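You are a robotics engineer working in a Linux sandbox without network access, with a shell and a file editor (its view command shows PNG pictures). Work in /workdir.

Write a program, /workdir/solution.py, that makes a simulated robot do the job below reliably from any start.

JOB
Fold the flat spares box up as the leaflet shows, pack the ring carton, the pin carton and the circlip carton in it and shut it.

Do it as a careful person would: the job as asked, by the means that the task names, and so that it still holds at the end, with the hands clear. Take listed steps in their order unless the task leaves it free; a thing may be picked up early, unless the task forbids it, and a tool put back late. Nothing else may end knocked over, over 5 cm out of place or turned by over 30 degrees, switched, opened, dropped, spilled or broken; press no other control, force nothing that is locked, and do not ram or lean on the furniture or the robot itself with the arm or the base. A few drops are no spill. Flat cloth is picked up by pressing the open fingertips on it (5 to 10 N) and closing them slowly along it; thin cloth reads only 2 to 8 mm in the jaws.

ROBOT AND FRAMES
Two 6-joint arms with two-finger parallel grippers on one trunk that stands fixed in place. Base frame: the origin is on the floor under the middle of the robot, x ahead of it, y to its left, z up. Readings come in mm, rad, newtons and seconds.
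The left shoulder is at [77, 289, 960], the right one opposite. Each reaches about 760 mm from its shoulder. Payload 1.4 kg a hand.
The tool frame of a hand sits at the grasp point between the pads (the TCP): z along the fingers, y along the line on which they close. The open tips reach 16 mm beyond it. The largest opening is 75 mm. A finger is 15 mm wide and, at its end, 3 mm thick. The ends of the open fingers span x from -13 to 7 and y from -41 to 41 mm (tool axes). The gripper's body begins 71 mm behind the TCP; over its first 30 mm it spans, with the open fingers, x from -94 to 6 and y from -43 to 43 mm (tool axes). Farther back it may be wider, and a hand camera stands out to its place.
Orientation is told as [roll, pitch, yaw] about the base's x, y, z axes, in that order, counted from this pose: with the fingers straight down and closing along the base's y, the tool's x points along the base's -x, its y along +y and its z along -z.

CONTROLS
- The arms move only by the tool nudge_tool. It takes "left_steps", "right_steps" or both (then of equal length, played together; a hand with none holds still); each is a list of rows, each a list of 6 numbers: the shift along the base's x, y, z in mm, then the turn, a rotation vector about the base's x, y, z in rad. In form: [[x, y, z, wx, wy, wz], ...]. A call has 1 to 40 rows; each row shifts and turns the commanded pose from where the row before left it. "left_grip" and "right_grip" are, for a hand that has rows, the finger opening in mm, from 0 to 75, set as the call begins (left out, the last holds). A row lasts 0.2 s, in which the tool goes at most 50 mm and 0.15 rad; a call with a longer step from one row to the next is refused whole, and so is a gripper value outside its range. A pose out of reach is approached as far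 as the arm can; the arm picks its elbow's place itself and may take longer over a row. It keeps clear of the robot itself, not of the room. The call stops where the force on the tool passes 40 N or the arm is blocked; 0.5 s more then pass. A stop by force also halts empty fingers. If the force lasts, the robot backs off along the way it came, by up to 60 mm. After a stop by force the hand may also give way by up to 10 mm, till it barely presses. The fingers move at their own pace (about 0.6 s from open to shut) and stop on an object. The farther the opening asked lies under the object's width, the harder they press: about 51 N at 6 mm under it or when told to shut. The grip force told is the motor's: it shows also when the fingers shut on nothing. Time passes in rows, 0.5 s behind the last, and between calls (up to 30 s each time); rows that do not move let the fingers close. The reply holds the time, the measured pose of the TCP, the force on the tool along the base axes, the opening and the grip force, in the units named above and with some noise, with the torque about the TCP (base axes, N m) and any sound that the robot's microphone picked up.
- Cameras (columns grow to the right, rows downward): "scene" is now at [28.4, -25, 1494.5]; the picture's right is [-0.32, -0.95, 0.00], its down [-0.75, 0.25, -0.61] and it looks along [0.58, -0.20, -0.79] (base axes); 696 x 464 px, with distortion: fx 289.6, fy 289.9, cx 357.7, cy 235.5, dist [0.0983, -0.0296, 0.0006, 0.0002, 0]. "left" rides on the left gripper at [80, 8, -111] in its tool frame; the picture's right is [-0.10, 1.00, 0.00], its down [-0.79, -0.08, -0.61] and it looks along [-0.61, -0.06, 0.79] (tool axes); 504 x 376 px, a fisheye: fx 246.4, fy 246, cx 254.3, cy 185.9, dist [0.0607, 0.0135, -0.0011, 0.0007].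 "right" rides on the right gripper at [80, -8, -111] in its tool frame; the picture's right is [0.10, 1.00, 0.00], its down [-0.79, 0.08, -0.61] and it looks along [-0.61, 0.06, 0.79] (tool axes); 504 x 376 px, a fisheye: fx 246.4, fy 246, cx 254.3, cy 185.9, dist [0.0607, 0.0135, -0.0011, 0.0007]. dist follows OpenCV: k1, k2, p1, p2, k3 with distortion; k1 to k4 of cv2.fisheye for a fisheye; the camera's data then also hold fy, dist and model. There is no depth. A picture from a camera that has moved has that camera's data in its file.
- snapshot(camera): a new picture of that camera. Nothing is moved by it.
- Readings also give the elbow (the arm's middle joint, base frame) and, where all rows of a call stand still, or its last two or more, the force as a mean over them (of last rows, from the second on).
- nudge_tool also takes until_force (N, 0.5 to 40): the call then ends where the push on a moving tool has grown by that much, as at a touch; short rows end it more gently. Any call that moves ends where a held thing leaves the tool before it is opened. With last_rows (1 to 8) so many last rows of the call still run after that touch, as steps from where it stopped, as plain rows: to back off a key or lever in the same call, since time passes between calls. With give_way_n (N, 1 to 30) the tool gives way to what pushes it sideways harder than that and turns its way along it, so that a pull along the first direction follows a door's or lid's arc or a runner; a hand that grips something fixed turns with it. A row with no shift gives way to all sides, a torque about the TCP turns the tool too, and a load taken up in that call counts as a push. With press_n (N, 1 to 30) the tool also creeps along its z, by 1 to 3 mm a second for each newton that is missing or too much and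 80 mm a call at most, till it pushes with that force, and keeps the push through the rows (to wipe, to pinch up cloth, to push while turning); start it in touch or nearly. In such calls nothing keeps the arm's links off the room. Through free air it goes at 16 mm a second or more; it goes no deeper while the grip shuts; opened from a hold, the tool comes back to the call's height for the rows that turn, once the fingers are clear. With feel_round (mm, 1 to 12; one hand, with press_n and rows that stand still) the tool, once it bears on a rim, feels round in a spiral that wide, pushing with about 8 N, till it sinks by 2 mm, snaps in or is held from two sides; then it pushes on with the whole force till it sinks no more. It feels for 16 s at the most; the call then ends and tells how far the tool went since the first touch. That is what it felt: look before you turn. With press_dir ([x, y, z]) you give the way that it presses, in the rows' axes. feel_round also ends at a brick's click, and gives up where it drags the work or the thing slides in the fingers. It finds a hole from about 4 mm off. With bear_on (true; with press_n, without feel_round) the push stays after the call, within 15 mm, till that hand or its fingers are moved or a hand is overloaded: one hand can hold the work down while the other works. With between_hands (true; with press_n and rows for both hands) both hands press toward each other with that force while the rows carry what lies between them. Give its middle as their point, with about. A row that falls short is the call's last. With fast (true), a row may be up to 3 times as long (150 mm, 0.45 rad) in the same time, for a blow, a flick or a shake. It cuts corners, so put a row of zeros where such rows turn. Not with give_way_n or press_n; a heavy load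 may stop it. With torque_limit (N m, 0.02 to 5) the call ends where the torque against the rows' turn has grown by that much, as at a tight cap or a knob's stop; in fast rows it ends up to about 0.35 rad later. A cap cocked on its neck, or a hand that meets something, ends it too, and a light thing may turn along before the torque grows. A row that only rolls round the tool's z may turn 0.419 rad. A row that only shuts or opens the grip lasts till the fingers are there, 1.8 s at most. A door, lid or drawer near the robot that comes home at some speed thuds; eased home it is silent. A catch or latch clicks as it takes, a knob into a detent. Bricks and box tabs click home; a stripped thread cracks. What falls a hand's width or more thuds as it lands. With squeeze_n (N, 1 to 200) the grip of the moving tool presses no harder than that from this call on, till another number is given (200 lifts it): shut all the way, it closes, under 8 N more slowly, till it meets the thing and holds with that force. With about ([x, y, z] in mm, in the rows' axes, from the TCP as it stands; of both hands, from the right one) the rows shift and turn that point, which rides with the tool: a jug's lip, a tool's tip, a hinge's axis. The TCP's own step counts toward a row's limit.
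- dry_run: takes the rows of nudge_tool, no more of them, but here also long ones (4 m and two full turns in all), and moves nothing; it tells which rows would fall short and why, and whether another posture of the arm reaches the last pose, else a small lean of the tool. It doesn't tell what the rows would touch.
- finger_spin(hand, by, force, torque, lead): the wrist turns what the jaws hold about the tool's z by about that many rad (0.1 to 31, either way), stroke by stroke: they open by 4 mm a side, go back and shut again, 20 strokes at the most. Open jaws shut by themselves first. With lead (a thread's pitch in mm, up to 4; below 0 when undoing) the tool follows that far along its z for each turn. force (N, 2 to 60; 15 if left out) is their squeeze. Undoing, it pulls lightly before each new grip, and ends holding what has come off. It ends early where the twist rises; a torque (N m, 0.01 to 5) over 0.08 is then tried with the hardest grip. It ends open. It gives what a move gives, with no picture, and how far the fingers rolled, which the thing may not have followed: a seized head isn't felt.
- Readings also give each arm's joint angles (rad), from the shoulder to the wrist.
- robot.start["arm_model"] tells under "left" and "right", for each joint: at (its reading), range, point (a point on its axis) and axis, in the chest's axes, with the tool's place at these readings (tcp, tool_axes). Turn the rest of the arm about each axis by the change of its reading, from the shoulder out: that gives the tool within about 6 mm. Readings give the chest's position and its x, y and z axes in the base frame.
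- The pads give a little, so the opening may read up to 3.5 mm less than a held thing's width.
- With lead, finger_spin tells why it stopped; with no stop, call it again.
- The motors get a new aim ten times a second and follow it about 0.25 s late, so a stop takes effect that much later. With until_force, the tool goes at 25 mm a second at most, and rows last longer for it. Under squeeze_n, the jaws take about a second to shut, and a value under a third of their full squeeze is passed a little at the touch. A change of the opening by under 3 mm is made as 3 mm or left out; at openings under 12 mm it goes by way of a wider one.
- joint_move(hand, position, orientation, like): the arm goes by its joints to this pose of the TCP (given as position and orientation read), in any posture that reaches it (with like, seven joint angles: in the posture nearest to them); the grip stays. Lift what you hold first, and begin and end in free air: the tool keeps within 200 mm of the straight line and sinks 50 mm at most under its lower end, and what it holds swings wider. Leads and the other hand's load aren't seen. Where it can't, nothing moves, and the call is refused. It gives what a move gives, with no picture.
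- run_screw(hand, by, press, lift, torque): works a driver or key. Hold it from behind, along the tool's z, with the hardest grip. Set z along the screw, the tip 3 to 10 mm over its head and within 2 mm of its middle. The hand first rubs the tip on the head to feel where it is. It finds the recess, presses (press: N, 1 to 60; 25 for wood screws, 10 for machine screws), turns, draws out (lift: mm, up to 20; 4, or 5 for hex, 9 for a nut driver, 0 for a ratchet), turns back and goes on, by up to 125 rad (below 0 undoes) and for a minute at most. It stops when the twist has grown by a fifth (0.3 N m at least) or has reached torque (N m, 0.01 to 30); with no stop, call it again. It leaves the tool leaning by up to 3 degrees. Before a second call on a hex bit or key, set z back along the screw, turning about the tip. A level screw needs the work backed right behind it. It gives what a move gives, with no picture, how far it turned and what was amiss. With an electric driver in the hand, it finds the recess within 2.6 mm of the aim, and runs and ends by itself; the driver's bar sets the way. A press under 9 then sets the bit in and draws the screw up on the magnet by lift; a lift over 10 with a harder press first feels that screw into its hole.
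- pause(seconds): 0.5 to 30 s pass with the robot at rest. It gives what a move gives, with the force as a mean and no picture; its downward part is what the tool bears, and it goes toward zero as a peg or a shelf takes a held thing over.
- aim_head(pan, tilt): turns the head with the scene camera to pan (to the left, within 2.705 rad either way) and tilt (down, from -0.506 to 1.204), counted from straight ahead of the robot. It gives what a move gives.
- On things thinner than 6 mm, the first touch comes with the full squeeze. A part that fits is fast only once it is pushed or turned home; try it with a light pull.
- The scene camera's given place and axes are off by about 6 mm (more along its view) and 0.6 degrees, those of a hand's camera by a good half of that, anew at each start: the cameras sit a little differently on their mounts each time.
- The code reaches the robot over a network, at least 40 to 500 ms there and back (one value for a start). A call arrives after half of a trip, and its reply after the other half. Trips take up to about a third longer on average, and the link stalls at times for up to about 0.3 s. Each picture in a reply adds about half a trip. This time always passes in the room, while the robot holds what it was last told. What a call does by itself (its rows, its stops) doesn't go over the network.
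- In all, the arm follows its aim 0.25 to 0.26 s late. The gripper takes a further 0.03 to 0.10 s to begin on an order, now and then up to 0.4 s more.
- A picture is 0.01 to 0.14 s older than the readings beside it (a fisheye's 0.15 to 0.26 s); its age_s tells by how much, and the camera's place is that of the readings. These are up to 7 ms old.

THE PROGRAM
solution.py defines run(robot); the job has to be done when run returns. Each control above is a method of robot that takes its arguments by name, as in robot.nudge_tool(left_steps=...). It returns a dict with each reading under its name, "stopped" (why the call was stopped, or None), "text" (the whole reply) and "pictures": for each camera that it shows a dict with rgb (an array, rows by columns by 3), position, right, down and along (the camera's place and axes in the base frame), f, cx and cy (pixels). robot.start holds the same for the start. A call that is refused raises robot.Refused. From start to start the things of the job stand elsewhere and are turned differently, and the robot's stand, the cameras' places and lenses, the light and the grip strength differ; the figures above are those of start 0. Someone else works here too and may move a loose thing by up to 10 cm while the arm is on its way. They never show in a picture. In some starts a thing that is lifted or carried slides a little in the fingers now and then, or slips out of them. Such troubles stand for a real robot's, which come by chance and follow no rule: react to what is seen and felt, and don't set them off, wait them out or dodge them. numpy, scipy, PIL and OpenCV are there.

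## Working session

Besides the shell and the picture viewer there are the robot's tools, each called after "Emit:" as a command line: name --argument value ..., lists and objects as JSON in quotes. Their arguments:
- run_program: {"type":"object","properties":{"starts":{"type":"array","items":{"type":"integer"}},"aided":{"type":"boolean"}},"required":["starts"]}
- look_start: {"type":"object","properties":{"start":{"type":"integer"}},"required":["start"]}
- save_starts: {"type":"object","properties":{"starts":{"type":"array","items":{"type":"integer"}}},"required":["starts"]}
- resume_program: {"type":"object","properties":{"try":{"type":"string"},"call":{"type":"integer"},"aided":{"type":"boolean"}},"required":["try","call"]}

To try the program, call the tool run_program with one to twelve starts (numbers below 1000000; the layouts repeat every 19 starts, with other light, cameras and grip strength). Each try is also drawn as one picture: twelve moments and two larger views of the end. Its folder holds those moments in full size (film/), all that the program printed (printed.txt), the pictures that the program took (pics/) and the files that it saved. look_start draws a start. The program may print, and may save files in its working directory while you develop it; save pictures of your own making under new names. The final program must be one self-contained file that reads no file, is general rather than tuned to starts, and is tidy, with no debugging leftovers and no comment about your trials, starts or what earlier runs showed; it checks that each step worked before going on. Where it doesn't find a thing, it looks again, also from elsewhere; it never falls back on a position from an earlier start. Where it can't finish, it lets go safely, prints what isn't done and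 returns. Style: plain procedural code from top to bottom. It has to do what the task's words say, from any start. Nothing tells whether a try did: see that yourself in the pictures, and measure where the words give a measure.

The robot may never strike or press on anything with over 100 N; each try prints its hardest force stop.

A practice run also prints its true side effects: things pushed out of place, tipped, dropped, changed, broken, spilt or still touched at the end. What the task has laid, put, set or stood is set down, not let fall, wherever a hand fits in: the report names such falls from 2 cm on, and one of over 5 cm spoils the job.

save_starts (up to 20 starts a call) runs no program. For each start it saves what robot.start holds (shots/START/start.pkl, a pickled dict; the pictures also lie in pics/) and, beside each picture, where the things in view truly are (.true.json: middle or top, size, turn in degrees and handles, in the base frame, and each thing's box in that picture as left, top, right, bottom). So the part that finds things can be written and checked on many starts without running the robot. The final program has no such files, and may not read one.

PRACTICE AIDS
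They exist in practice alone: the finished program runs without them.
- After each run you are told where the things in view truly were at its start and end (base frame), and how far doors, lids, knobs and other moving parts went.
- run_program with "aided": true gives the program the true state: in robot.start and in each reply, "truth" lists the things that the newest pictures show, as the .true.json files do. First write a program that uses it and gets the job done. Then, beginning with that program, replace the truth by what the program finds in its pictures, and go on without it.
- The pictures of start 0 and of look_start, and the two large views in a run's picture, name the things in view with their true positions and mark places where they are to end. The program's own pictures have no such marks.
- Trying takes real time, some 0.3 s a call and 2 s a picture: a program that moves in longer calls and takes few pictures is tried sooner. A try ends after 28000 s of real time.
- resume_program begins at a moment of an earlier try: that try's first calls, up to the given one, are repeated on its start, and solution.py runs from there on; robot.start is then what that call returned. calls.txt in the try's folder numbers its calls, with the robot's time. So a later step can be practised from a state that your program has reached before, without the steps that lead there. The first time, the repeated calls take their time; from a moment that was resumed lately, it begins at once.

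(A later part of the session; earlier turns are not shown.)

Emit:
resume_program --try "044_start4" --call 324 --aided true

```text
start 4: the program ran to its end; ended at 774 s after 49 calls; force stops 0; side effects: none; picture: runs/046_start4/film.png
truly, at the start (base frame, mm): flat spares box middle [372.0, 136.0, 741.0], turned 2.0 degrees; ring carton middle [448.0, -132.0, 749.0], turned 167.0 degrees; flat spares box inside top [372.0, 137.0, 743.0], turned 2.0 degrees; pin carton middle [535.0, -189.0, 750.0], turned -83.0 degrees; circlip carton middle [525.0, -75.0, 749.0], turned -74.0 degrees; flat spares box left side middle [251.0, 132.0, 741.0], turned to 0.0 degrees (shut 90.0, open 0.0); flat spares box left front ear middle [255.0, 34.0, 741.0], turned to -0.0 degrees (shut 90.0, open 0.0); flat spares box front wall middle [375.0, 40.0, 741.0], turned to -0.0 degrees (shut 90.0, open 0.0); flat spares box wall top middle [376.0, 13.0, 741.0], turned to -0.0 degrees (shut 90.0, open 0.0); flat spares box inner wall middle [377.0, -14.0, 741.0], turned to -0.0 degrees (shut 90.0, open 0.0); flat spares box left back ear middle [248.0, 227.0, 741.0], turned to 0.0 degrees (shut 90.0, open 0.0); flat spares box back wall middle [369.0, 231.0, 741.0], turned to -0.0 degrees (shut 90.0, open 0.0); flat spares box right side middle [492.0, 140.0, 741.0], turned to 0.0 degrees (shut 90.0, open 0.0); flat spares box right front ear middle [496.0, 42.0, 741.0], turned to -0.0 degrees (shut 90.0, open 0.0); flat spares box right back ear middle [489.0, 235.0, 741.0], turned to 0.0 degrees (shut 90.0, open 0.0); flat spares box left lid wing middle [255.0, 321.0, 741.0], turned to 0.0 degrees (shut 90.0, open 0.0)
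truly, at the end (base frame, mm): flat spares box middle [384.0, 107.0, 742.0], turned -2.0 degrees; ring carton middle [448.0, -132.0, 749.0], turned 167.0 degrees; flat spares box inside top [384.0, 109.0, 743.0], turned -2.0 degrees; pin carton middle [535.0, -189.0, 750.0], turned -83.0 degrees; circlip carton middle [525.0, -75.0, 749.0], turned -74.0 degrees; flat spares box left lid wing middle [281.0, 300.0, 749.0], turned to 24.6 degrees (shut 90.0, open 0.0); flat spares box lid middle [390.0, 294.0, 741.0], turned to 0.0 degrees (shut 90.0, open 0.0); flat spares box left back ear middle [316.0, 185.0, 766.0], turned to 74.9 degrees (shut 90.0, open 0.0); flat spares box lid flap middle [392.0, 378.0, 750.0], turned to 26.6 degrees (shut 90.0, open 0.0); flat spares box back wall middle [387.0, 203.0, 742.0], turned to -0.0 degrees (shut 90.0, open 0.0); flat spares box left side middle [287.0, 110.0, 766.0], turned to 88.7 degrees (shut 90.0, open 0.0); flat spares box right back ear middle [457.0, 179.0, 766.0], turned to 77.8 degrees (shut 90.0, open 0.0); flat spares box right lid wing middle [500.0, 293.0, 742.0], turned to 0.1 degrees (shut 90.0, open 0.0); flat spares box inner wall middle [382.0, 43.0, 767.0], turned to 98.1 degrees (shut 90.0, open 0.0); flat spares box right side middle [481.0, 105.0, 766.0], turned to 88.7 degrees (shut 90.0, open 0.0); flat spares box wall top middle [382.0, 39.0, 790.0], turned to 80.9 degrees (shut 90.0, open 0.0)
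truly, parts that move: flat spares box left side turns from 90 (shut) to 0 (open) degrees: 0 at the start, 0 to 88.7 on the way, 88.7 at the end; flat spares box left front ear turns from 90 (shut) to 0 (open) degrees: -0 at the start, -0 to 89.6 on the way, 89.6 at the end; flat spares box front wall turns from 90 (shut) to 0 (open) degrees: -0 at the start, -0 to 89.5 on the way, 89.5 at the end; flat spares box wall top turns from 90 (shut) to 0 (open) degrees: -0 at the start, -0 to 80.9 on the way, 80.9 at the end; flat spares box inner wall turns from 90 (shut) to 0 (open) degrees: -0 at the start, -0 to 98.1 on the way, 98.1 at the end; flat spares box left back ear turns from 90 (shut) to 0 (open) degrees: 0 at the start, 0 to 75.4 on the way, 74.9 at the end; flat spares box back wall turns from 90 (shut) to 0 (open) degrees: -0 at the start, -0 to -0 on the way, -0 at the end; flat spares box right side turns from 90 (shut) to 0 (open) degrees: 0 at the start, 0 to 88.7 on the way, 88.7 at the end
```

```bash
cd /workdir && ./p "" 190 | sed 's/s- 89.*in 98//' | grep -v "tilt 8 grip"
```

```text
== 046_start4
--- wings at call 324, clock 689
   pry flap left 0.0 [ 0. -0. -1.]
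 327 l 0.97/133 box 378 128 741.6 y0.5 (371 135 y2) 
      tilt -2.3 grip 75/74.9 0.0N in [ -3.8 224.1   3. ] out [ -3.9 298.9   0.4] tilt -2 
      tilt -2.3 grip 59/68.6 15.3N in [ -3.  226.    2.4] out [ -3.4 294.5  -0.1] tilt -2 
      tilt 22.0 grip 53/58.8 6.8N in [ 11.7 229.4   3.4] out [ 11.5 283.3  26.9] tilt 23  flp 43
           89 be+ 78 rim 81 in 98 flp 16
 333 l 0.64/84 box 377 127 741.6 y0.9 (372 134 y2)  flp 16
   pry flap left 0.0 [ 0. -0. -1.]
 335 l 0.95/129 box 378 128 741.5 y1.1 (372 134 y2)  flp 16
      tilt -2.3 grip 75/74.6 0.2N in [  1.4 221.1   1.5] out [  1.  295.6  -1. ] tilt -2  flp 16
      tilt -2.3 grip 59/69.4 14.9N in [  0.4 222.9  -1.2] out [ -0.1 292.2  -3.3] tilt -2  flp 16
      tilt 22.0 grip 33/54.0 5.5N in [ 16.4 227.5   2.6] out [ 16.1 277.1  23.8] tilt 23  flp 62
           89 be+ 78 rim 81 in 98 flp 42
 341 l 0.32/39 box 378 128 741.5 y1.1 (372 114 y2)  flp 27
   pry wing+ left 0.9737439766285447 [ 0.  -0.3 -1. ]
 343 l 1.00/86 box 381 108 741.5 y1.6 (372 114 y2)  flp 27
      tilt -2.3 grip 75/74.9 0.0N in [ 63.6 190.5   1.7] out [138.4 189.8  -1.2] tilt -2  flp 27
      tilt -2.3 grip 59/63.8 12.2N in [ 64.4 190.7  -1.5] out [128.2 190.6  -4.1] tilt -2  flp 27
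      tilt 22.0 grip 48/47.3 0.1N in [ 66.6 190.8  -0.1] out [110.4 190.3  17.6] tilt 22  flp 27
           89 be+ 78 rim 81 in 98 flp 27
 349 l 0.99/70 box 381 111 741.5 y0.7 (372 117 y2)  flp 27
   pry wing+ left 1.477445227380732 [ 0.  -0.4 -0.9]
 351 l 1.00/105 box 377 111 741.5 y1.1 (372 117 y2)  flp 27
      tilt -2.3 grip 75/74.9 0.0N in [ 62.3 192.6   2. ] out [137.1 191.4  -1. ] tilt -2  flp 27
      tilt -2.3 grip 59/68.2 12.7N in [ 62.5 192.8  -1.3] out [130.6 192.4  -3.6] tilt -2  flp 27
      tilt 22.0 grip 52/51.6 0.0N in [ 65.1 194.6  -0.1] out [113.2 194.   18.5] tilt 21  flp 27
           89 be+ 78 rim 81 in 98 flp 27
 357 l 0.85/76 box 381 112 741.5 y0.4 (373 118 y2)  flp 27
   pry wing- left 0.0 [ 0. -0. -1.]
 359 l 1.00/88 box 379 112 741.5 y0.6 (373 118 y2)  flp 27
      tilt -2.3 grip 75/74.2 0.0N in [-69.9 193.1   0.7] out [-144.1  194.    -0.8] tilt -1  flp 27
      tilt -2.3 grip 59/61.9 15.8N in [-69.6 194.1   1.5] out [-131.4  195.3   -0.2] tilt -2  flp 27
      tilt 22.0 grip 46/56.9 6.7N in [-68.7 205.5   1.8] out [-120.8  206.5   24.6] tilt 24  flp 27 w- 41
          + 89 be+ 78 in 98 flp 27 w- 15
 365 l 0.93/83 box 377 108 741.6 y0.5 (375 115 y2)  flp 27 w- 15
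   pry wing- left 0.0 [ 0. -0. -1.]
 367 l 0.98/86 box 383 109 741.4 y0.7 (375 115 y2)  flp 27 w- 15
      tilt -2.3 grip 75/74.4 0.0N in [-67.2 192.1   0. ] out [-141.6  192.9   -2.2] tilt -2  flp 27 w- 15
      tilt -2.3 grip 59/65.8 15.1N in [-65.3 191.6   2. ] out [-131.   192.8    0.3] tilt -1  flp 27 w- 16
      tilt 22.0 grip 30/44.2 0.0N in [-71.8 204.7   2.1] out [-112.1  205.    20.3] tilt 24  flp 27 w- 49
          + 89 be+ 78 in 98 flp 27 w- 42
 373 l 0.92/77 box 384 102 741.5 y-2.9 (384 107 y-2)  flp 27 w- 25
--- end at call 373, clock 774
```

```bash
cd /workdir && ls -la . src dev && wc -l src/*.py dev/*.py && cat build.py && cat p
```

```text
.:
total 352
drwxr-xr-x  8 agent agent   4096 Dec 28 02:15 .
drwxr-xr-x 22 root  root    4096 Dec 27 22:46 ..
-rw-r--r--  1 agent agent     29 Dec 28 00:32 .gitignore
-rwxr-xr-x  1 agent agent    889 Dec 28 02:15 build.py
drwxr-xr-x  2 agent agent   4096 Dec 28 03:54 dev
-rwxr-xr-x  1 agent agent    191 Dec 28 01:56 p
drwxr-xr-x  2 agent agent   4096 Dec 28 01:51 pics
drwxr-xr-x 56 agent agent   4096 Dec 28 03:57 runs
drwxr-xr-x 21 agent agent   4096 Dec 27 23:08 shots
-rw-r--r--  1 agent agent 315083 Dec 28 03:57 solution.py
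drwxr-xr-x  2 agent agent   4096 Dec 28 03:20 src
drwxr-xr-x  3 agent agent   4096 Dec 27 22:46 start0

dev:
total 192
drwxr-xr-x 2 agent agent  4096 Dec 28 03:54 .
drwxr-xr-x 8 agent agent  4096 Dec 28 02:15 ..
-rw-r--r-- 1 agent agent  1718 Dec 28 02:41 bodyfit.py
-rw-r--r-- 1 agent agent   963 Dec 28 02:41 bodyfit2.py
-rw-r--r-- 1 agent agent   839 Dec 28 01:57 calls.py
-rw-r--r-- 1 agent agent  2227 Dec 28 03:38 common.py
-rw-r--r-- 1 agent agent  2543 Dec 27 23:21 errfit.py
-rw-r--r-- 1 agent agent  2322 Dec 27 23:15 exp1.py
-rw-r--r-- 1 agent agent  1896 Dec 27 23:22 exp2.py
-rw-r--r-- 1 agent agent  1319 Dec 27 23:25 exp3.py
-rw-r--r-- 1 agent agent  1301 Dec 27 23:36 fing.py
-rw-r--r-- 1 agent agent  3695 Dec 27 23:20 flatfit.py
-rw-r--r-- 1 agent agent  1740 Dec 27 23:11 geo.py
-rw-r--r-- 1 agent agent  1361 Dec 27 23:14 kin.py
-rw-r--r-- 1 agent agent  1618 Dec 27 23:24 lagfit.py
-rw-r--r-- 1 agent agent  1253 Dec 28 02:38 leads.py
-rw-r--r-- 1 agent agent 42847 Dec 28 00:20 lib.py
-rw-r--r-- 1 agent agent   687 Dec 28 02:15 mont.py
-rw-r--r-- 1 agent agent  1081 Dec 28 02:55 offline.py
-rw-r--r-- 1 agent agent   815 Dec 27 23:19 rect.py
-rw-r--r-- 1 agent agent  1279 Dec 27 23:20 refine.py
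-rw-r--r-- 1 agent agent   398 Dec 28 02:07 scan.py
-rw-r--r-- 1 agent agent  2221 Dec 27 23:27 sil.py
-rw-r--r-- 1 agent agent  1276 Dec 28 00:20 stiff.py
-rw-r--r-- 1 agent agent   777 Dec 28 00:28 top.py
-rw-r--r-- 1 agent agent  2170 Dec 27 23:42 x1.py
-rw-r--r-- 1 agent agent  2086 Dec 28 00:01 x2.py
-rw-r--r-- 1 agent agent  1919 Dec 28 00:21 x3.py
-rw-r--r-- 1 agent agent  2588 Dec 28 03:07 x4.py
-rw-r--r-- 1 agent agent  1153 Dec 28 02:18 x5.py
-rw-r--r-- 1 agent agent  3669 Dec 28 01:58 x6.py
-rw-r--r-- 1 agent agent  1489 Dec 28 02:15 x7.py
-rw-r--r-- 1 agent agent   325 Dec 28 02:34 x8.py
-rw-r--r-- 1 agent agent  1988 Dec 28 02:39 x9.py
-rw-r--r-- 1 agent agent   438 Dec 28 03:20 y1.py
-rw-r--r-- 1 agent agent  1273 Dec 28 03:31 y2.py
-rw-r--r-- 1 agent agent   358 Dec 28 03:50 y3.py
-rw-r--r-- 1 agent agent  3872 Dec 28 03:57 y4.py

src:
total 104
drwxr-xr-x 2 agent agent  4096 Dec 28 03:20 .
drwxr-xr-x 8 agent agent  4096 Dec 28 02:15 ..
-rw-r--r-- 1 agent agent 12443 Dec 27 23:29 a_base.py
-rw-r--r-- 1 agent agent  7722 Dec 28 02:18 b_state.py
-rw-r--r-- 1 agent agent 13405 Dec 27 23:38 c_vision.py
-rw-r--r-- 1 agent agent  7514 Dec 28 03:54 d_motion.py
-rw-r--r-- 1 agent agent  2807 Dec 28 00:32 e_survey.py
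-rw-r--r-- 1 agent agent 17765 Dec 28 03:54 f_plan.py
-rw-r--r-- 1 agent agent 18966 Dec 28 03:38 g_fold.py
-rw-r--r-- 1 agent agent  3411 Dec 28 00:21 z_dev.py
   287 src/a_base.py
   178 src/b_state.py
   253 src/c_vision.py
   156 src/d_motion.py
    79 src/e_survey.py
   339 src/f_plan.py
   335 src/g_fold.py
    98 src/z_dev.py
    26 dev/bodyfit.py
    14 dev/bodyfit2.py
    16 dev/calls.py
    30 dev/common.py
    40 dev/errfit.py
    40 dev/exp1.py
    35 dev/exp2.py
    23 dev/exp3.py
    18 dev/fing.py
    61 dev/flatfit.py
    37 dev/geo.py
    32 dev/kin.py
    21 dev/lagfit.py
    23 dev/leads.py
   936 dev/lib.py
     9 dev/mont.py
    17 dev/offline.py
    15 dev/rect.py
    16 dev/refine.py
     9 dev/scan.py
    41 dev/sil.py
    25 dev/stiff.py
    13 dev/top.py
    32 dev/x1.py
    37 dev/x2.py
    29 dev/x3.py
    43 dev/x4.py
    16 dev/x5.py
    44 dev/x6.py
    24 dev/x7.py
     7 dev/x8.py
    33 dev/x9.py
    11 dev/y1.py
    20 dev/y2.py
     7 dev/y3.py
    55 dev/y4.py
  3580 total
#!/usr/bin/env python3
"""build.py EXPERIMENT [RUN LABEL]: joins src/*.py and a dev script into solution.py"""
import sys,glob,base64,pickle
parts=[f for f in sorted(glob.glob('/workdir/src/[a-y]_*.py'))]
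s=''.join(open(f).read() for f in parts)
if sys.argv[1]!='final':
    res='None'
    if len(sys.argv)>2:
        d=sorted(glob.glob('/workdir/runs/'+(sys.argv[2] if '_' in sys.argv[2] else '%03d_*'%int(sys.argv[2]))))[0]
        b=open(f'{d}/ckpt_{sys.argv[3]}.pkl','rb').read()
        res=repr((sys.argv[4] if len(sys.argv)>4 else sys.argv[3],base64.b64encode(b).decode())); print('resume',d.split('/')[-1],'call',pickle.loads(b)[0])
    s+='\n\nRESUME = '+res+'\n'+open('/workdir/src/z_dev.py').read()+open('/workdir/dev/common.py').read()+'\n\n'+open(f'/workdir/dev/{sys.argv[1]}.py').read()
open('/workdir/solution.py','w').write(s.rstrip()+'\n')
compile(s,'solution.py','exec')
#!/bin/bash
n=${1:-$(ls /workdir/runs | tail -1 | cut -c1-3)}
for d in /workdir/runs/${n}*; do echo "== $(basename $d)"; grep -v '^$' $d/out.txt | grep -E "${3:-.}" | cut -c1-${2:-230}; done
```

```bash
cd /workdir && cat src/a_base.py src/b_state.py
```

```text
"""Folds a flat mailer box, packs three cartons in it and shuts it.

Lengths are in mm and angles in rad unless a name says otherwise. A pose is a
pair (position, rotation matrix) in the robot's base frame. The box frame has
its origin in the middle of the floor panel, u along the creases of the front
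and back walls, v toward the lid and w up.
"""
from types import SimpleNamespace

import cv2
import numpy as np
from scipy.spatial.transform import Rotation

HANDS = ("left", "right")
OTHER = {"left": "right", "right": "left"}
EX, EY, EZ = np.eye(3)
DOWN = np.diag([-1.0, 1.0, -1.0])
DEG = np.pi / 180


class Failed(Exception):
    """A step of the job could not be done."""


# ---------------------------------------------------------------- geometry

def unit(v):
    v = np.asarray(v, float)
    return v / np.maximum(np.linalg.norm(v, axis=-1, keepdims=True), 1e-12)


def turn(rotvec):
    return Rotation.from_rotvec(rotvec).as_matrix()


def turn_between(start, end):
    return Rotation.from_matrix(end @ np.swapaxes(start, -1, -2)).as_rotvec()


def spin(axis, angle):
    """Rotation matrices about base axis 0, 1 or 2."""
    angle = np.asarray(angle, float)
    i, j = (axis + 1) % 3, (axis + 2) % 3
    m = np.zeros(angle.shape + (3, 3))
    m[..., axis, axis] = 1
    m[..., i, i] = m[..., j, j] = np.cos(angle)
    m[..., j, i] = np.sin(angle)
    m[..., i, j] = -np.sin(angle)
    return m


def place(pose, points):
    return np.asarray(points, float) @ pose[1].T + pose[0]


def local(pose, points):
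    return (np.asarray(points, float) - pose[0]) @ pose[1]


def wrap(angle):
    return (angle + np.pi) % (2 * np.pi) - np.pi


def project(lens, pose, points):
    """Pixels of base-frame points for a camera at pose."""
    q = local(pose, points)
    d = lens["dist"]
    if lens["model"] == "fisheye":
        r = np.hypot(q[..., 0], q[..., 1])
        angle = np.minimum(np.arctan2(r, q[..., 2]), 1.9)
        t = angle ** 2
        scale = angle * (1 + t * (d[0] + t * (d[1] + t * (d[2] + t * d[3])))) / np.maximum(r, 1e-9)
        x, y = q[..., 0] * scale, q[..., 1] * scale
    else:
        depth = np.maximum(q[..., 2], 1.0)
        a, b = q[..., 0] / depth, q[..., 1] / depth
        t = np.minimum(a * a + b * b, 3.0)
        k = 1 + t * (d[0] + t * (d[1] + t * d[4]))
        x = a * k + 2 * d[2] * a * b + d[3] * (t + 2 * a * a)
        y = b * k + 2 * d[3] * a * b + d[2] * (t + 2 * b * b)
    return np.stack([lens["f"] * x + lens["cx"], lens["fy"] * y + lens["cy"]], -1)


def told_pose(picture):
    u, _, vt = np.linalg.svd(np.array([picture[k] for k in ("right", "down", "along")], float).T)
    return np.array(picture["position"], float), u @ vt


# ---------------------------------------------------------------- the arms

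ARM_BASE = {"left": np.array([60.0, 300.0, 960.0]), "right": np.array([60.0, -300.0, 960.0])}
SHOULDER, UPPER_ARM, WRIST_DROP = 20.0, 264.0, 74.0
FOREARM = np.array([245.0, 0.0, 60.0])
WRIST_IN_TOOL = np.array([-44.0, 0.0, -166.3])
JOINT_LOW = np.array([-2.5, -1.536, 0.035, -1.536, -1.536, -2.059])
JOINT_HIGH = np.array([2.5, 2.059, 3.054, 1.536, 1.536, 2.059])
LINK_MASS = np.array([1.3, 0.95, 0.45, 0.4, 0.75])


def chain(hand, q):
    """Tool position and rotation, and a point on and the axis of each joint."""
    q = np.asarray(q, float)
    yaw = spin(2, q[..., 0])
    fore = q[..., 1] + q[..., 2] - np.pi / 2
    pitch = yaw @ spin(1, fore + q[..., 3] - np.pi / 2)
    side = pitch @ spin(0, q[..., 4])
    rot = side @ spin(2, q[..., 5]) @ DOWN
    shoulder = ARM_BASE[hand] + yaw[..., 0] * SHOULDER
    elbow = shoulder + (yaw @ spin(1, q[..., 1]))[..., 2] * UPPER_ARM
    knuckle = elbow + yaw @ spin(1, fore) @ FOREARM
    wrist = knuckle - pitch[..., 2] * WRIST_DROP
    points = np.stack([ARM_BASE[hand] + 0 * wrist, shoulder, elbow, knuckle, wrist, wrist], -2)
    axes = np.stack([yaw[..., 2], yaw[..., 1], yaw[..., 1], yaw[..., 1], pitch[..., 0], side[..., 2]], -2)
    return wrist - rot @ WRIST_IN_TOOL, rot, points, axes


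def solve_joints(hand, position, rot):
    """Joint angles for tool poses, and how far (rad) they stay inside their ranges."""
    wrist = position + rot @ WRIST_IN_TOOL - ARM_BASE[hand]
    q0 = np.arctan2(wrist[..., 1], wrist[..., 0])
    m = spin(2, -q0) @ rot @ DOWN
    q4 = -np.arcsin(np.clip(m[..., 1, 2], -1, 1))
    pitch = np.arctan2(m[..., 0, 2], m[..., 2, 2])
    q5 = np.arctan2(m[..., 1, 0], m[..., 1, 1])
    r = np.hypot(wrist[..., 0], wrist[..., 1]) - SHOULDER + WRIST_DROP * np.sin(pitch)
    z = wrist[..., 2] + WRIST_DROP * np.cos(pitch)
    fore = np.linalg.norm(FOREARM)
    cos_bend = (r * r + z * z - UPPER_ARM ** 2 - fore ** 2) / (2 * UPPER_ARM * fore)
    bend = np.arccos(np.clip(cos_bend, -1, 1))
    q1 = np.arctan2(r, z) - np.arctan2(fore * np.sin(bend), UPPER_ARM + fore * np.cos(bend))
    q2 = bend + np.arctan2(FOREARM[2], FOREARM[0])
    q = np.stack([q0, q1, q2, pitch - q1 - q2 + np.pi, q4, q5], -1)
    room = np.minimum(q - JOINT_LOW, JOINT_HIGH - q).min(-1)
    return q, np.minimum(room, bend - 0.2 - np.maximum(cos_bend - 1, 0) * 3)


def gravity_load(hand, q):
    """Rough torque (N m) of the arm's weight about each joint."""
    tool, _, points, axes = chain(hand, q)
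    ends = np.concatenate([points[..., 1:5, :], (0.75 * points[..., 5, :] + 0.25 * tool)[..., None, :],
                           (0.45 * points[..., 5, :] + 0.55 * tool)[..., None, :]], -2)
    middles = (ends[..., :-1, :] + ends[..., 1:, :]) / 2
    lever = middles[..., None, :, :] - points[..., :, None, :]
    carried = np.arange(1, 6)[None, :] >= np.arange(6)[:, None]
    moment = (lever * (carried * LINK_MASS)[..., None]).sum(-2)
    return -9.81e-3 * (moment[..., 1] * axes[..., 0] - moment[..., 0] * axes[..., 1])


def twist_matrix(points, axes, at):
    """Shift and turn of the point at for a unit turn about each axis."""
    return np.vstack([np.cross(axes, at - points).T, axes.T])


# The hand, in tool axes. A finger is a claw: rows give z, its x from and to, and its thickness.
FINGER = np.array([[16, -5, 6, 2.5], [8, -11, 6.7, 3.5], [0, -18, 7.3, 6], [-10, -27, 8, 8.5], [-22, -37, 9, 12],
                   [-40, -55, 10.5, 19], [-50, -75, 11.5, 24], [-62, -94, 12, 25]])
TIP = np.array([0.5, 0.0, 16.0])


def finger_points(opening, side):
    z = np.array([16, 12, 8, 4, 0, -5, -10, -16, -22, -28, -34, -40, -45, -50, -56, -62.0])
    back, front, thick = (np.interp(-z, -FINGER[:, 0], FINGER[:, k]) for k in (1, 2, 3))
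    return np.array([[x, side * (opening / 2 + y), z[i]] for i in range(len(z))
                     for x in np.linspace(back[i], front[i], 2 + int((front[i] - back[i]) / 25))
                     for y in (0, thick[i])])


def grid_points(xs, ys, zs):
    return np.stack(np.meshgrid(xs, ys, zs), -1).reshape(-1, 3).astype(float)


PALM = grid_points(np.linspace(-94, 15, 5), np.linspace(-48, 48, 5), [-63, -92])
BARREL = np.array([[-44 + 32 * np.cos(a), 32 * np.sin(a), z]
                   for a in np.arange(8) * np.pi / 4 for z in (-120, -160, -195)])
CAMERA_BODY = np.vstack([grid_points([68, 108], [-25, 25], [-102, -142]), grid_points([15, 40], [-6, 6], [-120])])


def hand_parts(opening):
    return [finger_points(opening, 1), finger_points(opening, -1), PALM, BARREL, CAMERA_BODY]


# ---------------------------------------------------------------- the box

HALF_CARD = 1.5
WALL_U, WALL_V, WALL_H = 96.5, 71.5, 48.1


def mirrored(half):
    return half + [(-u, v) for u, v in half[::-1]]


def box_panels():
    """Name, parent, a point of its crease, the way it extends from there, and its flat outline."""
    panels = [("floor", None, (0, 0), (0, 0), mirrored([(96.5, -71.5), (96.5, 71.5)]))]
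    for s, tag in ((-1, "-"), (1, "+")):
        side = [(96.5, -68.3), (144.6, -68.3), (144.6, 68.3), (96.5, 68.3)]
        front = [(99.8, -68.3), (99.8, -126.8), (132, -126.8), (142.7, -107), (142.7, -68.3)]
        back = [(99.8, 68.3), (142.4, 68.3), (142.4, 105), (132.2, 124), (99.8, 124)]
        panels += [("side" + tag, "floor", (s * 96.5, 0), (s, 0), [(s * u, v) for u, v in side]),
                   ("front ear" + tag, "side" + tag, (0, -68.3), (0, -1), [(s * u, v) for u, v in front]),
                   ("back ear" + tag, "side" + tag, (0, 68.3), (0, 1), [(s * u, v) for u, v in back])]
    panels += [("front", "floor", (0, -71.5), (0, -1), mirrored([(97.8, -119.6), (97.8, -71.5)])),
               ("rim", "front", (0, -119.6), (0, -1), mirrored([(94, -126.6), (94, -119.6)])),
               ("inner", "rim", (0, -126.6), (0, -1), mirrored([(91, -170.6), (94, -126.6)])),
               ("back", "floor", (0, 71.5), (0, 1), mirrored([(96, 71.5), (96, 119.6)])),
               ("lid", "back", (0, 119.6), (0, 1), mirrored([(92, 119.6), (92, 252.6)])),
               ("flap", "lid", (0, 252.6), (0, 1), mirrored([(86, 252.6), (75.5, 292)]))]
    wing = [(92, 127), (104, 130.5), (112, 138.3), (122, 152.3), (131.4, 171), (131.4, 231), (92, 245)]
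    for s, tag in ((-1, "-"), (1, "+")):
        panels.append(("wing" + tag, "lid", (s * 92, 0), (s, 0), [(s * u, v) for u, v in wing]))
    names = [p[0] for p in panels]
    made = []
    for name, parent, point, way, outline in panels:
        corners = np.array(outline, float)
        ahead = np.roll(corners, -1, 0) - corners
        normals = unit(ahead[:, ::-1] * [1, -1])
        normals *= np.sign(((corners - corners.mean(0)) * normals).sum(1))[:, None]
        index = len(made)
        made.append(SimpleNamespace(
            name=name, parent=names.index(parent) if parent else -1, point=np.array([*point, 0.0]),
            way=np.array([*way, 0.0]), axis=np.cross([*way, 0.0], EZ), corners=corners, normals=normals,
            limits=(corners * normals).sum(1),
            line=(made[names.index(parent)].line + [index]) if parent else []))
    return made


PANELS = box_panels()
INDEX = {p.name: i for i, p in enumerate(PANELS)}
TAG = {-1: "-", 1: "+"}
MOVED_BY = np.array([[k in p.line for k in range(1, len(PANELS))] for p in PANELS])


def panel_poses(box, folds):
    """Pose of every panel's flat coordinates; folds has the crease angle of each panel but the floor."""
    poses = [box]
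    for panel, angle in zip(PANELS[1:], folds):
        rot = turn(panel.axis * angle)
        parent = poses[panel.parent]
        poses.append((place(parent, panel.point - rot @ panel.point), parent[1] @ rot))
    return poses


def outside(panel, flat_points):
    """How far points of a panel's plane lie outside its outline (below 0: inside)."""
    return (flat_points[..., :2] @ panel.normals.T - panel.limits).max(-1)


def panel_distance(panel, pose, points):
    q = local(pose, points)
    return np.hypot(np.maximum(outside(panel, q), 0), q[..., 2]) - HALF_CARD


def ray_depths(poses, eye, points, grow=0.0):
    """For each panel, where the rays from eye meet it, as a share of the way to points."""
    depths = np.full((len(PANELS), len(points)), np.inf)
    for k, (panel, pose) in enumerate(zip(PANELS, poses)):
        start = local(pose, eye)
        way = (points - eye) @ pose[1]
        share = -start[2] / np.where(np.abs(way[:, 2]) < 1e-9, 1e-9, way[:, 2])
        hit = (share > 0) & (outside(panel, start + way * share[:, None]) < grow)
        depths[k, hit] = share[hit]
    return depths


def outline_samples(step=5.0):
    """Points on the panels' edges: panel, place, outward normal, and whether the edge is a crease."""
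    rows = []
    for k, panel in enumerate(PANELS):
        for a, b, normal in zip(panel.corners, np.roll(panel.corners, -1, 0), panel.normals):
            length = np.linalg.norm(b - a)
            beyond = (a + b) / 2 + 0.5 * normal
            own = k > 0 and outside(PANELS[panel.parent], beyond) < 0
            if any(c.parent == k and outside(c, beyond) < 0 for c in PANELS) or length < 9:
                continue
            for s in np.linspace(3, length - 3, max(2, int(length / step))):
                p = a + (b - a) * s / length
                if panel.name == "inner" and normal[1] < -0.9:
                    if min(abs(abs(p[0]) - 35.5), abs(abs(p[0]) - 68.5)) < 3:
                        continue
                    p = p - [0, 3.1 * (35.5 < abs(p[0]) < 68.5)]
                rows.append([k, *p, 0, *normal, 0, own])
    rows = np.array(rows)
    return SimpleNamespace(panel=rows[:, 0].astype(int), at=rows[:, 1:4], normal=rows[:, 4:7], crease=rows[:, 7] > 0)


EDGES = outline_samples()

# ---------------------------------------------------------------- what is known
# One Kalman filter holds the box's pose, its crease angles, the head camera's error and, for each
# arm, the errors that lie between its motors' readings and its true hand and camera.

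BOX, FOLDS, HEAD = slice(0, 6), slice(6, 20), slice(20, 26)
JOINT_TERMS = 7
ARM_SPREAD = np.concatenate([
    [.015, .015, .015, .04, .04, .04], [.002, .002, .002, .003, .003, .003], [.008] * 6, [.008] * 6,
    [0, .001, .002, .01, .02, .02], [.002, .001, .001, .002, .002, .003], [0, 0, 0, .003, .003, .003],
    [3, 3, 3, .006, .006, .006], [2.5, 2.5, 2.5, .005, .005, .005]]) + 1e-6
ARM = {hand: slice(26 + i * len(ARM_SPREAD), 26 + (i + 1) * len(ARM_SPREAD)) for i, hand in enumerate(HANDS)}
HOME_JOINTS = np.array([0.0, 0.5, 1.6, 0.8, 0.0, 0.0])
TABLE_GUESS = 740.0
JOINT_LAG = np.array([.007, .006, .016, .016, .014, .013])
LAG_PER_LOAD = np.array([0, .0019, 0, .003, 0, 0])
JOINT_STIFFNESS = np.array([80.0, 80.0, 80.0, 10.0, 10.0, 10.0])  # N m per rad between aim and reading
JOINT_FLEX = np.array([.0006, .0006, .0012, .008, .009, .009])     # rad per N m between reading and link


def told_tool(reply, hand):
    rot = Rotation.from_euler("xyz", reply[hand + "_orientation"]).as_matrix() @ DOWN
    return np.array(reply[hand + "_position"], float), rot


def new_job(robot):
    start = robot.start
    spread = np.concatenate([[1, 1, 15, 1e-4, 1e-4, 1e-2], [1e-3] * 14, [4, 4, 6, .008, .008, .008],
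                             ARM_SPREAD, ARM_SPREAD])
    job = SimpleNamespace(robot=robot, x=np.zeros(len(spread)), cov=np.diag(spread ** 2), arms={}, reply=start,
                          obstacles={}, leaflet=(EX, 2000.0), random=np.random.default_rng(0), variety=0.0)
    job.x[2] = TABLE_GUESS + HALF_CARD
    for hand in HANDS:
        tool = told_tool(start, hand)
        camera = told_pose(start["pictures"][hand])
        q = solve_joints(hand, *tool)[0]
        job.arms[hand] = SimpleNamespace(
            q=q, aim=q.copy(), way=np.zeros(6), opening=start[hand + "_grip_width"], lost=0.001,
            mount=(local(tool, camera[0]), tool[1].T @ camera[1]), lag_scale=np.ones(6), holds=None)
    return job


def box_pose(x):
    return x[:3].copy(), spin(2, x[5]) @ spin(1, x[4]) @ spin(0, x[3])


def fold(job, name):
    return job.x[FOLDS][INDEX[name] - 1]


def expect(job, name, angle, spread):
    """Tells the filter that a crease has been moved."""
    i = FOLDS.start + INDEX[name] - 1
    job.x[i] = angle
    job.cov[i, :] = job.cov[:, i] = 0
    job.cov[i, i] = spread ** 2


def loosen(job, shift=0.0, folds=0.0):
    """Tells the filter that the box may have slid and its creases may have crept."""
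    i = np.array([0, 1, 5])
    job.cov[i, i] += (shift * np.array([1, 1, 1 / 120])) ** 2
    i = np.arange(FOLDS.start, FOLDS.stop)
    job.cov[i, i] += (folds * (job.x[FOLDS] > 3 * DEG)) ** 2


def joint_terms(hand, q, way):
    """What each joint's error is made of: a constant, a wandering rest, runout, sag and play."""
    load = gravity_load(hand, q)
    one = np.ones_like(load)
    return np.stack([one, one, np.sin(q - HOME_JOINTS), np.cos(q - HOME_JOINTS) - 1,
                     load - [0, 7, 5, 0.4, 0, 0], way * one, np.tanh(load / 0.05)], -2)


def arm_errors(job, hand):
    values = job.x[ARM[hand]].reshape(-1, 6)
    return values[:JOINT_TERMS], values[JOINT_TERMS], values[JOINT_TERMS + 1]


def true_chain(job, hand, q, way):
    joints, foot, _ = arm_errors(job, hand)
    position, rot, points, axes = chain(hand, q + (joint_terms(hand, q, way) * joints).sum(-2))
    lean = (ARM_BASE[hand] + foot[:3], turn(foot[3:]))
    return (place(lean, position - ARM_BASE[hand]), lean[1] @ rot,
            place(lean, points - ARM_BASE[hand]), axes @ lean[1].T)


def joint_lag(job, hand, q):
    """How far each joint stays behind its aim through friction."""
    return (JOINT_LAG + LAG_PER_LOAD * np.abs(gravity_load(hand, q))) * job.arms[hand].lag_scale


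def joint_strain(job, hand):
    """The torque (N m) with which each joint pushes, beyond what friction explains."""
    arm = job.arms[hand]
    lag = 1.2 * joint_lag(job, hand, arm.q)
    return JOINT_STIFFNESS * (arm.aim - arm.q - np.clip(arm.aim - arm.q, -lag, lag))


def tool_pose(job, hand):
    arm = job.arms[hand]
    return true_chain(job, hand, arm.q - JOINT_FLEX * joint_strain(job, hand), arm.way)[:2]


def tip_place(job, hand, tip=TIP):
    return place(tool_pose(job, hand), tip)


def motor_joints(job, hand, position, rot):
    """The joint readings at which the true hand has these poses, and their room to the joints' ends."""
    joints, foot, _ = arm_errors(job, hand)
    lean = (ARM_BASE[hand] + foot[:3], turn(foot[3:]))
    true, room = solve_joints(hand, local(lean, position) + ARM_BASE[hand], lean[1].T @ rot)
    q = true - joints[0]
    q = true - (joint_terms(hand, q, 0.0) * joints).sum(-2)
    slack = np.minimum(np.minimum(q - JOINT_LOW, JOINT_HIGH - q).min(-1), q[..., 2] - 0.44)
    return q, np.where(room < -0.1, room, slack)


def camera_mount(job, hand):
    mount, error = job.arms[hand].mount, arm_errors(job, hand)[2]
    return mount[0] + error[:3], turn(error[3:]) @ mount[1]


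def camera_state(job, name, picture):
    """The camera's true pose, and how a change of the filter's state shifts and turns it."""
    told = told_pose(picture)
    slope = np.zeros((6, len(job.x)))
    if name == "scene":
        error = job.x[HEAD]
        slope[:, HEAD] = np.kron(np.eye(2), told[1])
        return (place(told, error[:3]), told[1] @ turn(error[3:])), slope
    arm = job.arms[name]
    rot = told[1] @ arm.mount[1].T
    q = solve_joints(name, told[0] - rot @ arm.mount[0], rot)[0]
    position, rot, points, axes = true_chain(job, name, q, arm.way)
    mount = camera_mount(job, name)
    eye = place((position, rot), mount[0])
    twist = twist_matrix(points, axes, eye)
    foot = np.hstack([np.eye(6)[:, :3], twist_matrix(ARM_BASE[name], np.eye(3), eye)])
    slope[:, ARM[name]] = np.hstack([twist * term for term in joint_terms(name, q, arm.way)]
                                    + [foot, np.kron(np.eye(2), rot)])
    return (eye, rot @ mount[1]), slope


def absorb(job, slope, prior, change, posterior):
    """Takes into the filter what a fit found out about the quantities slope @ state."""
    gain = np.linalg.solve(prior, slope @ job.cov).T
    job.x = job.x + gain @ change
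    job.cov = job.cov - gain @ (prior - posterior) @ gain.T
    job.cov = (job.cov + job.cov.T) / 2


def take_reply(job, reply):
    job.reply = reply
    for hand in HANDS:
        arm = job.arms[hand]
        q = solve_joints(hand, *told_tool(reply, hand))[0]
        keep = np.exp(-np.linalg.norm(q - arm.q) ** 1.5 / 0.8)
        i = np.arange(6, 12) + ARM[hand].start
        job.x[i] *= keep
        job.cov[i, :] *= keep
        job.cov[:, i] *= keep
        job.cov[i, i] += (1 - keep ** 2) * ARM_SPREAD[6:12] ** 2
        arm.q, arm.opening = q, reply[hand + "_grip_width"]


def arm_shapes(job, hand):
    """Point clouds whose hulls cover the hand and the arm's links."""
    arm = job.arms[hand]
    position, rot, points, axes = true_chain(job, hand, arm.q, arm.way)
    ball = unit(grid_points([-1, 0, 1], [-1, 0, 1], [-1, 0, 1]))
    links = [np.concatenate([a + (b - a) * s + ball * radius for s in np.linspace(0, 1, 4)])
             for a, b, radius in ((points[0] - [0, 0, 60], points[1], 60), (points[1], points[2], 58),
                                  (points[2], points[3], 62), (points[3], points[4], 62),
                                  (points[4], points[4] + 80 * axes[4], 38))]
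    return [place((position, rot), part) for part in hand_parts(arm.opening)] + links
```

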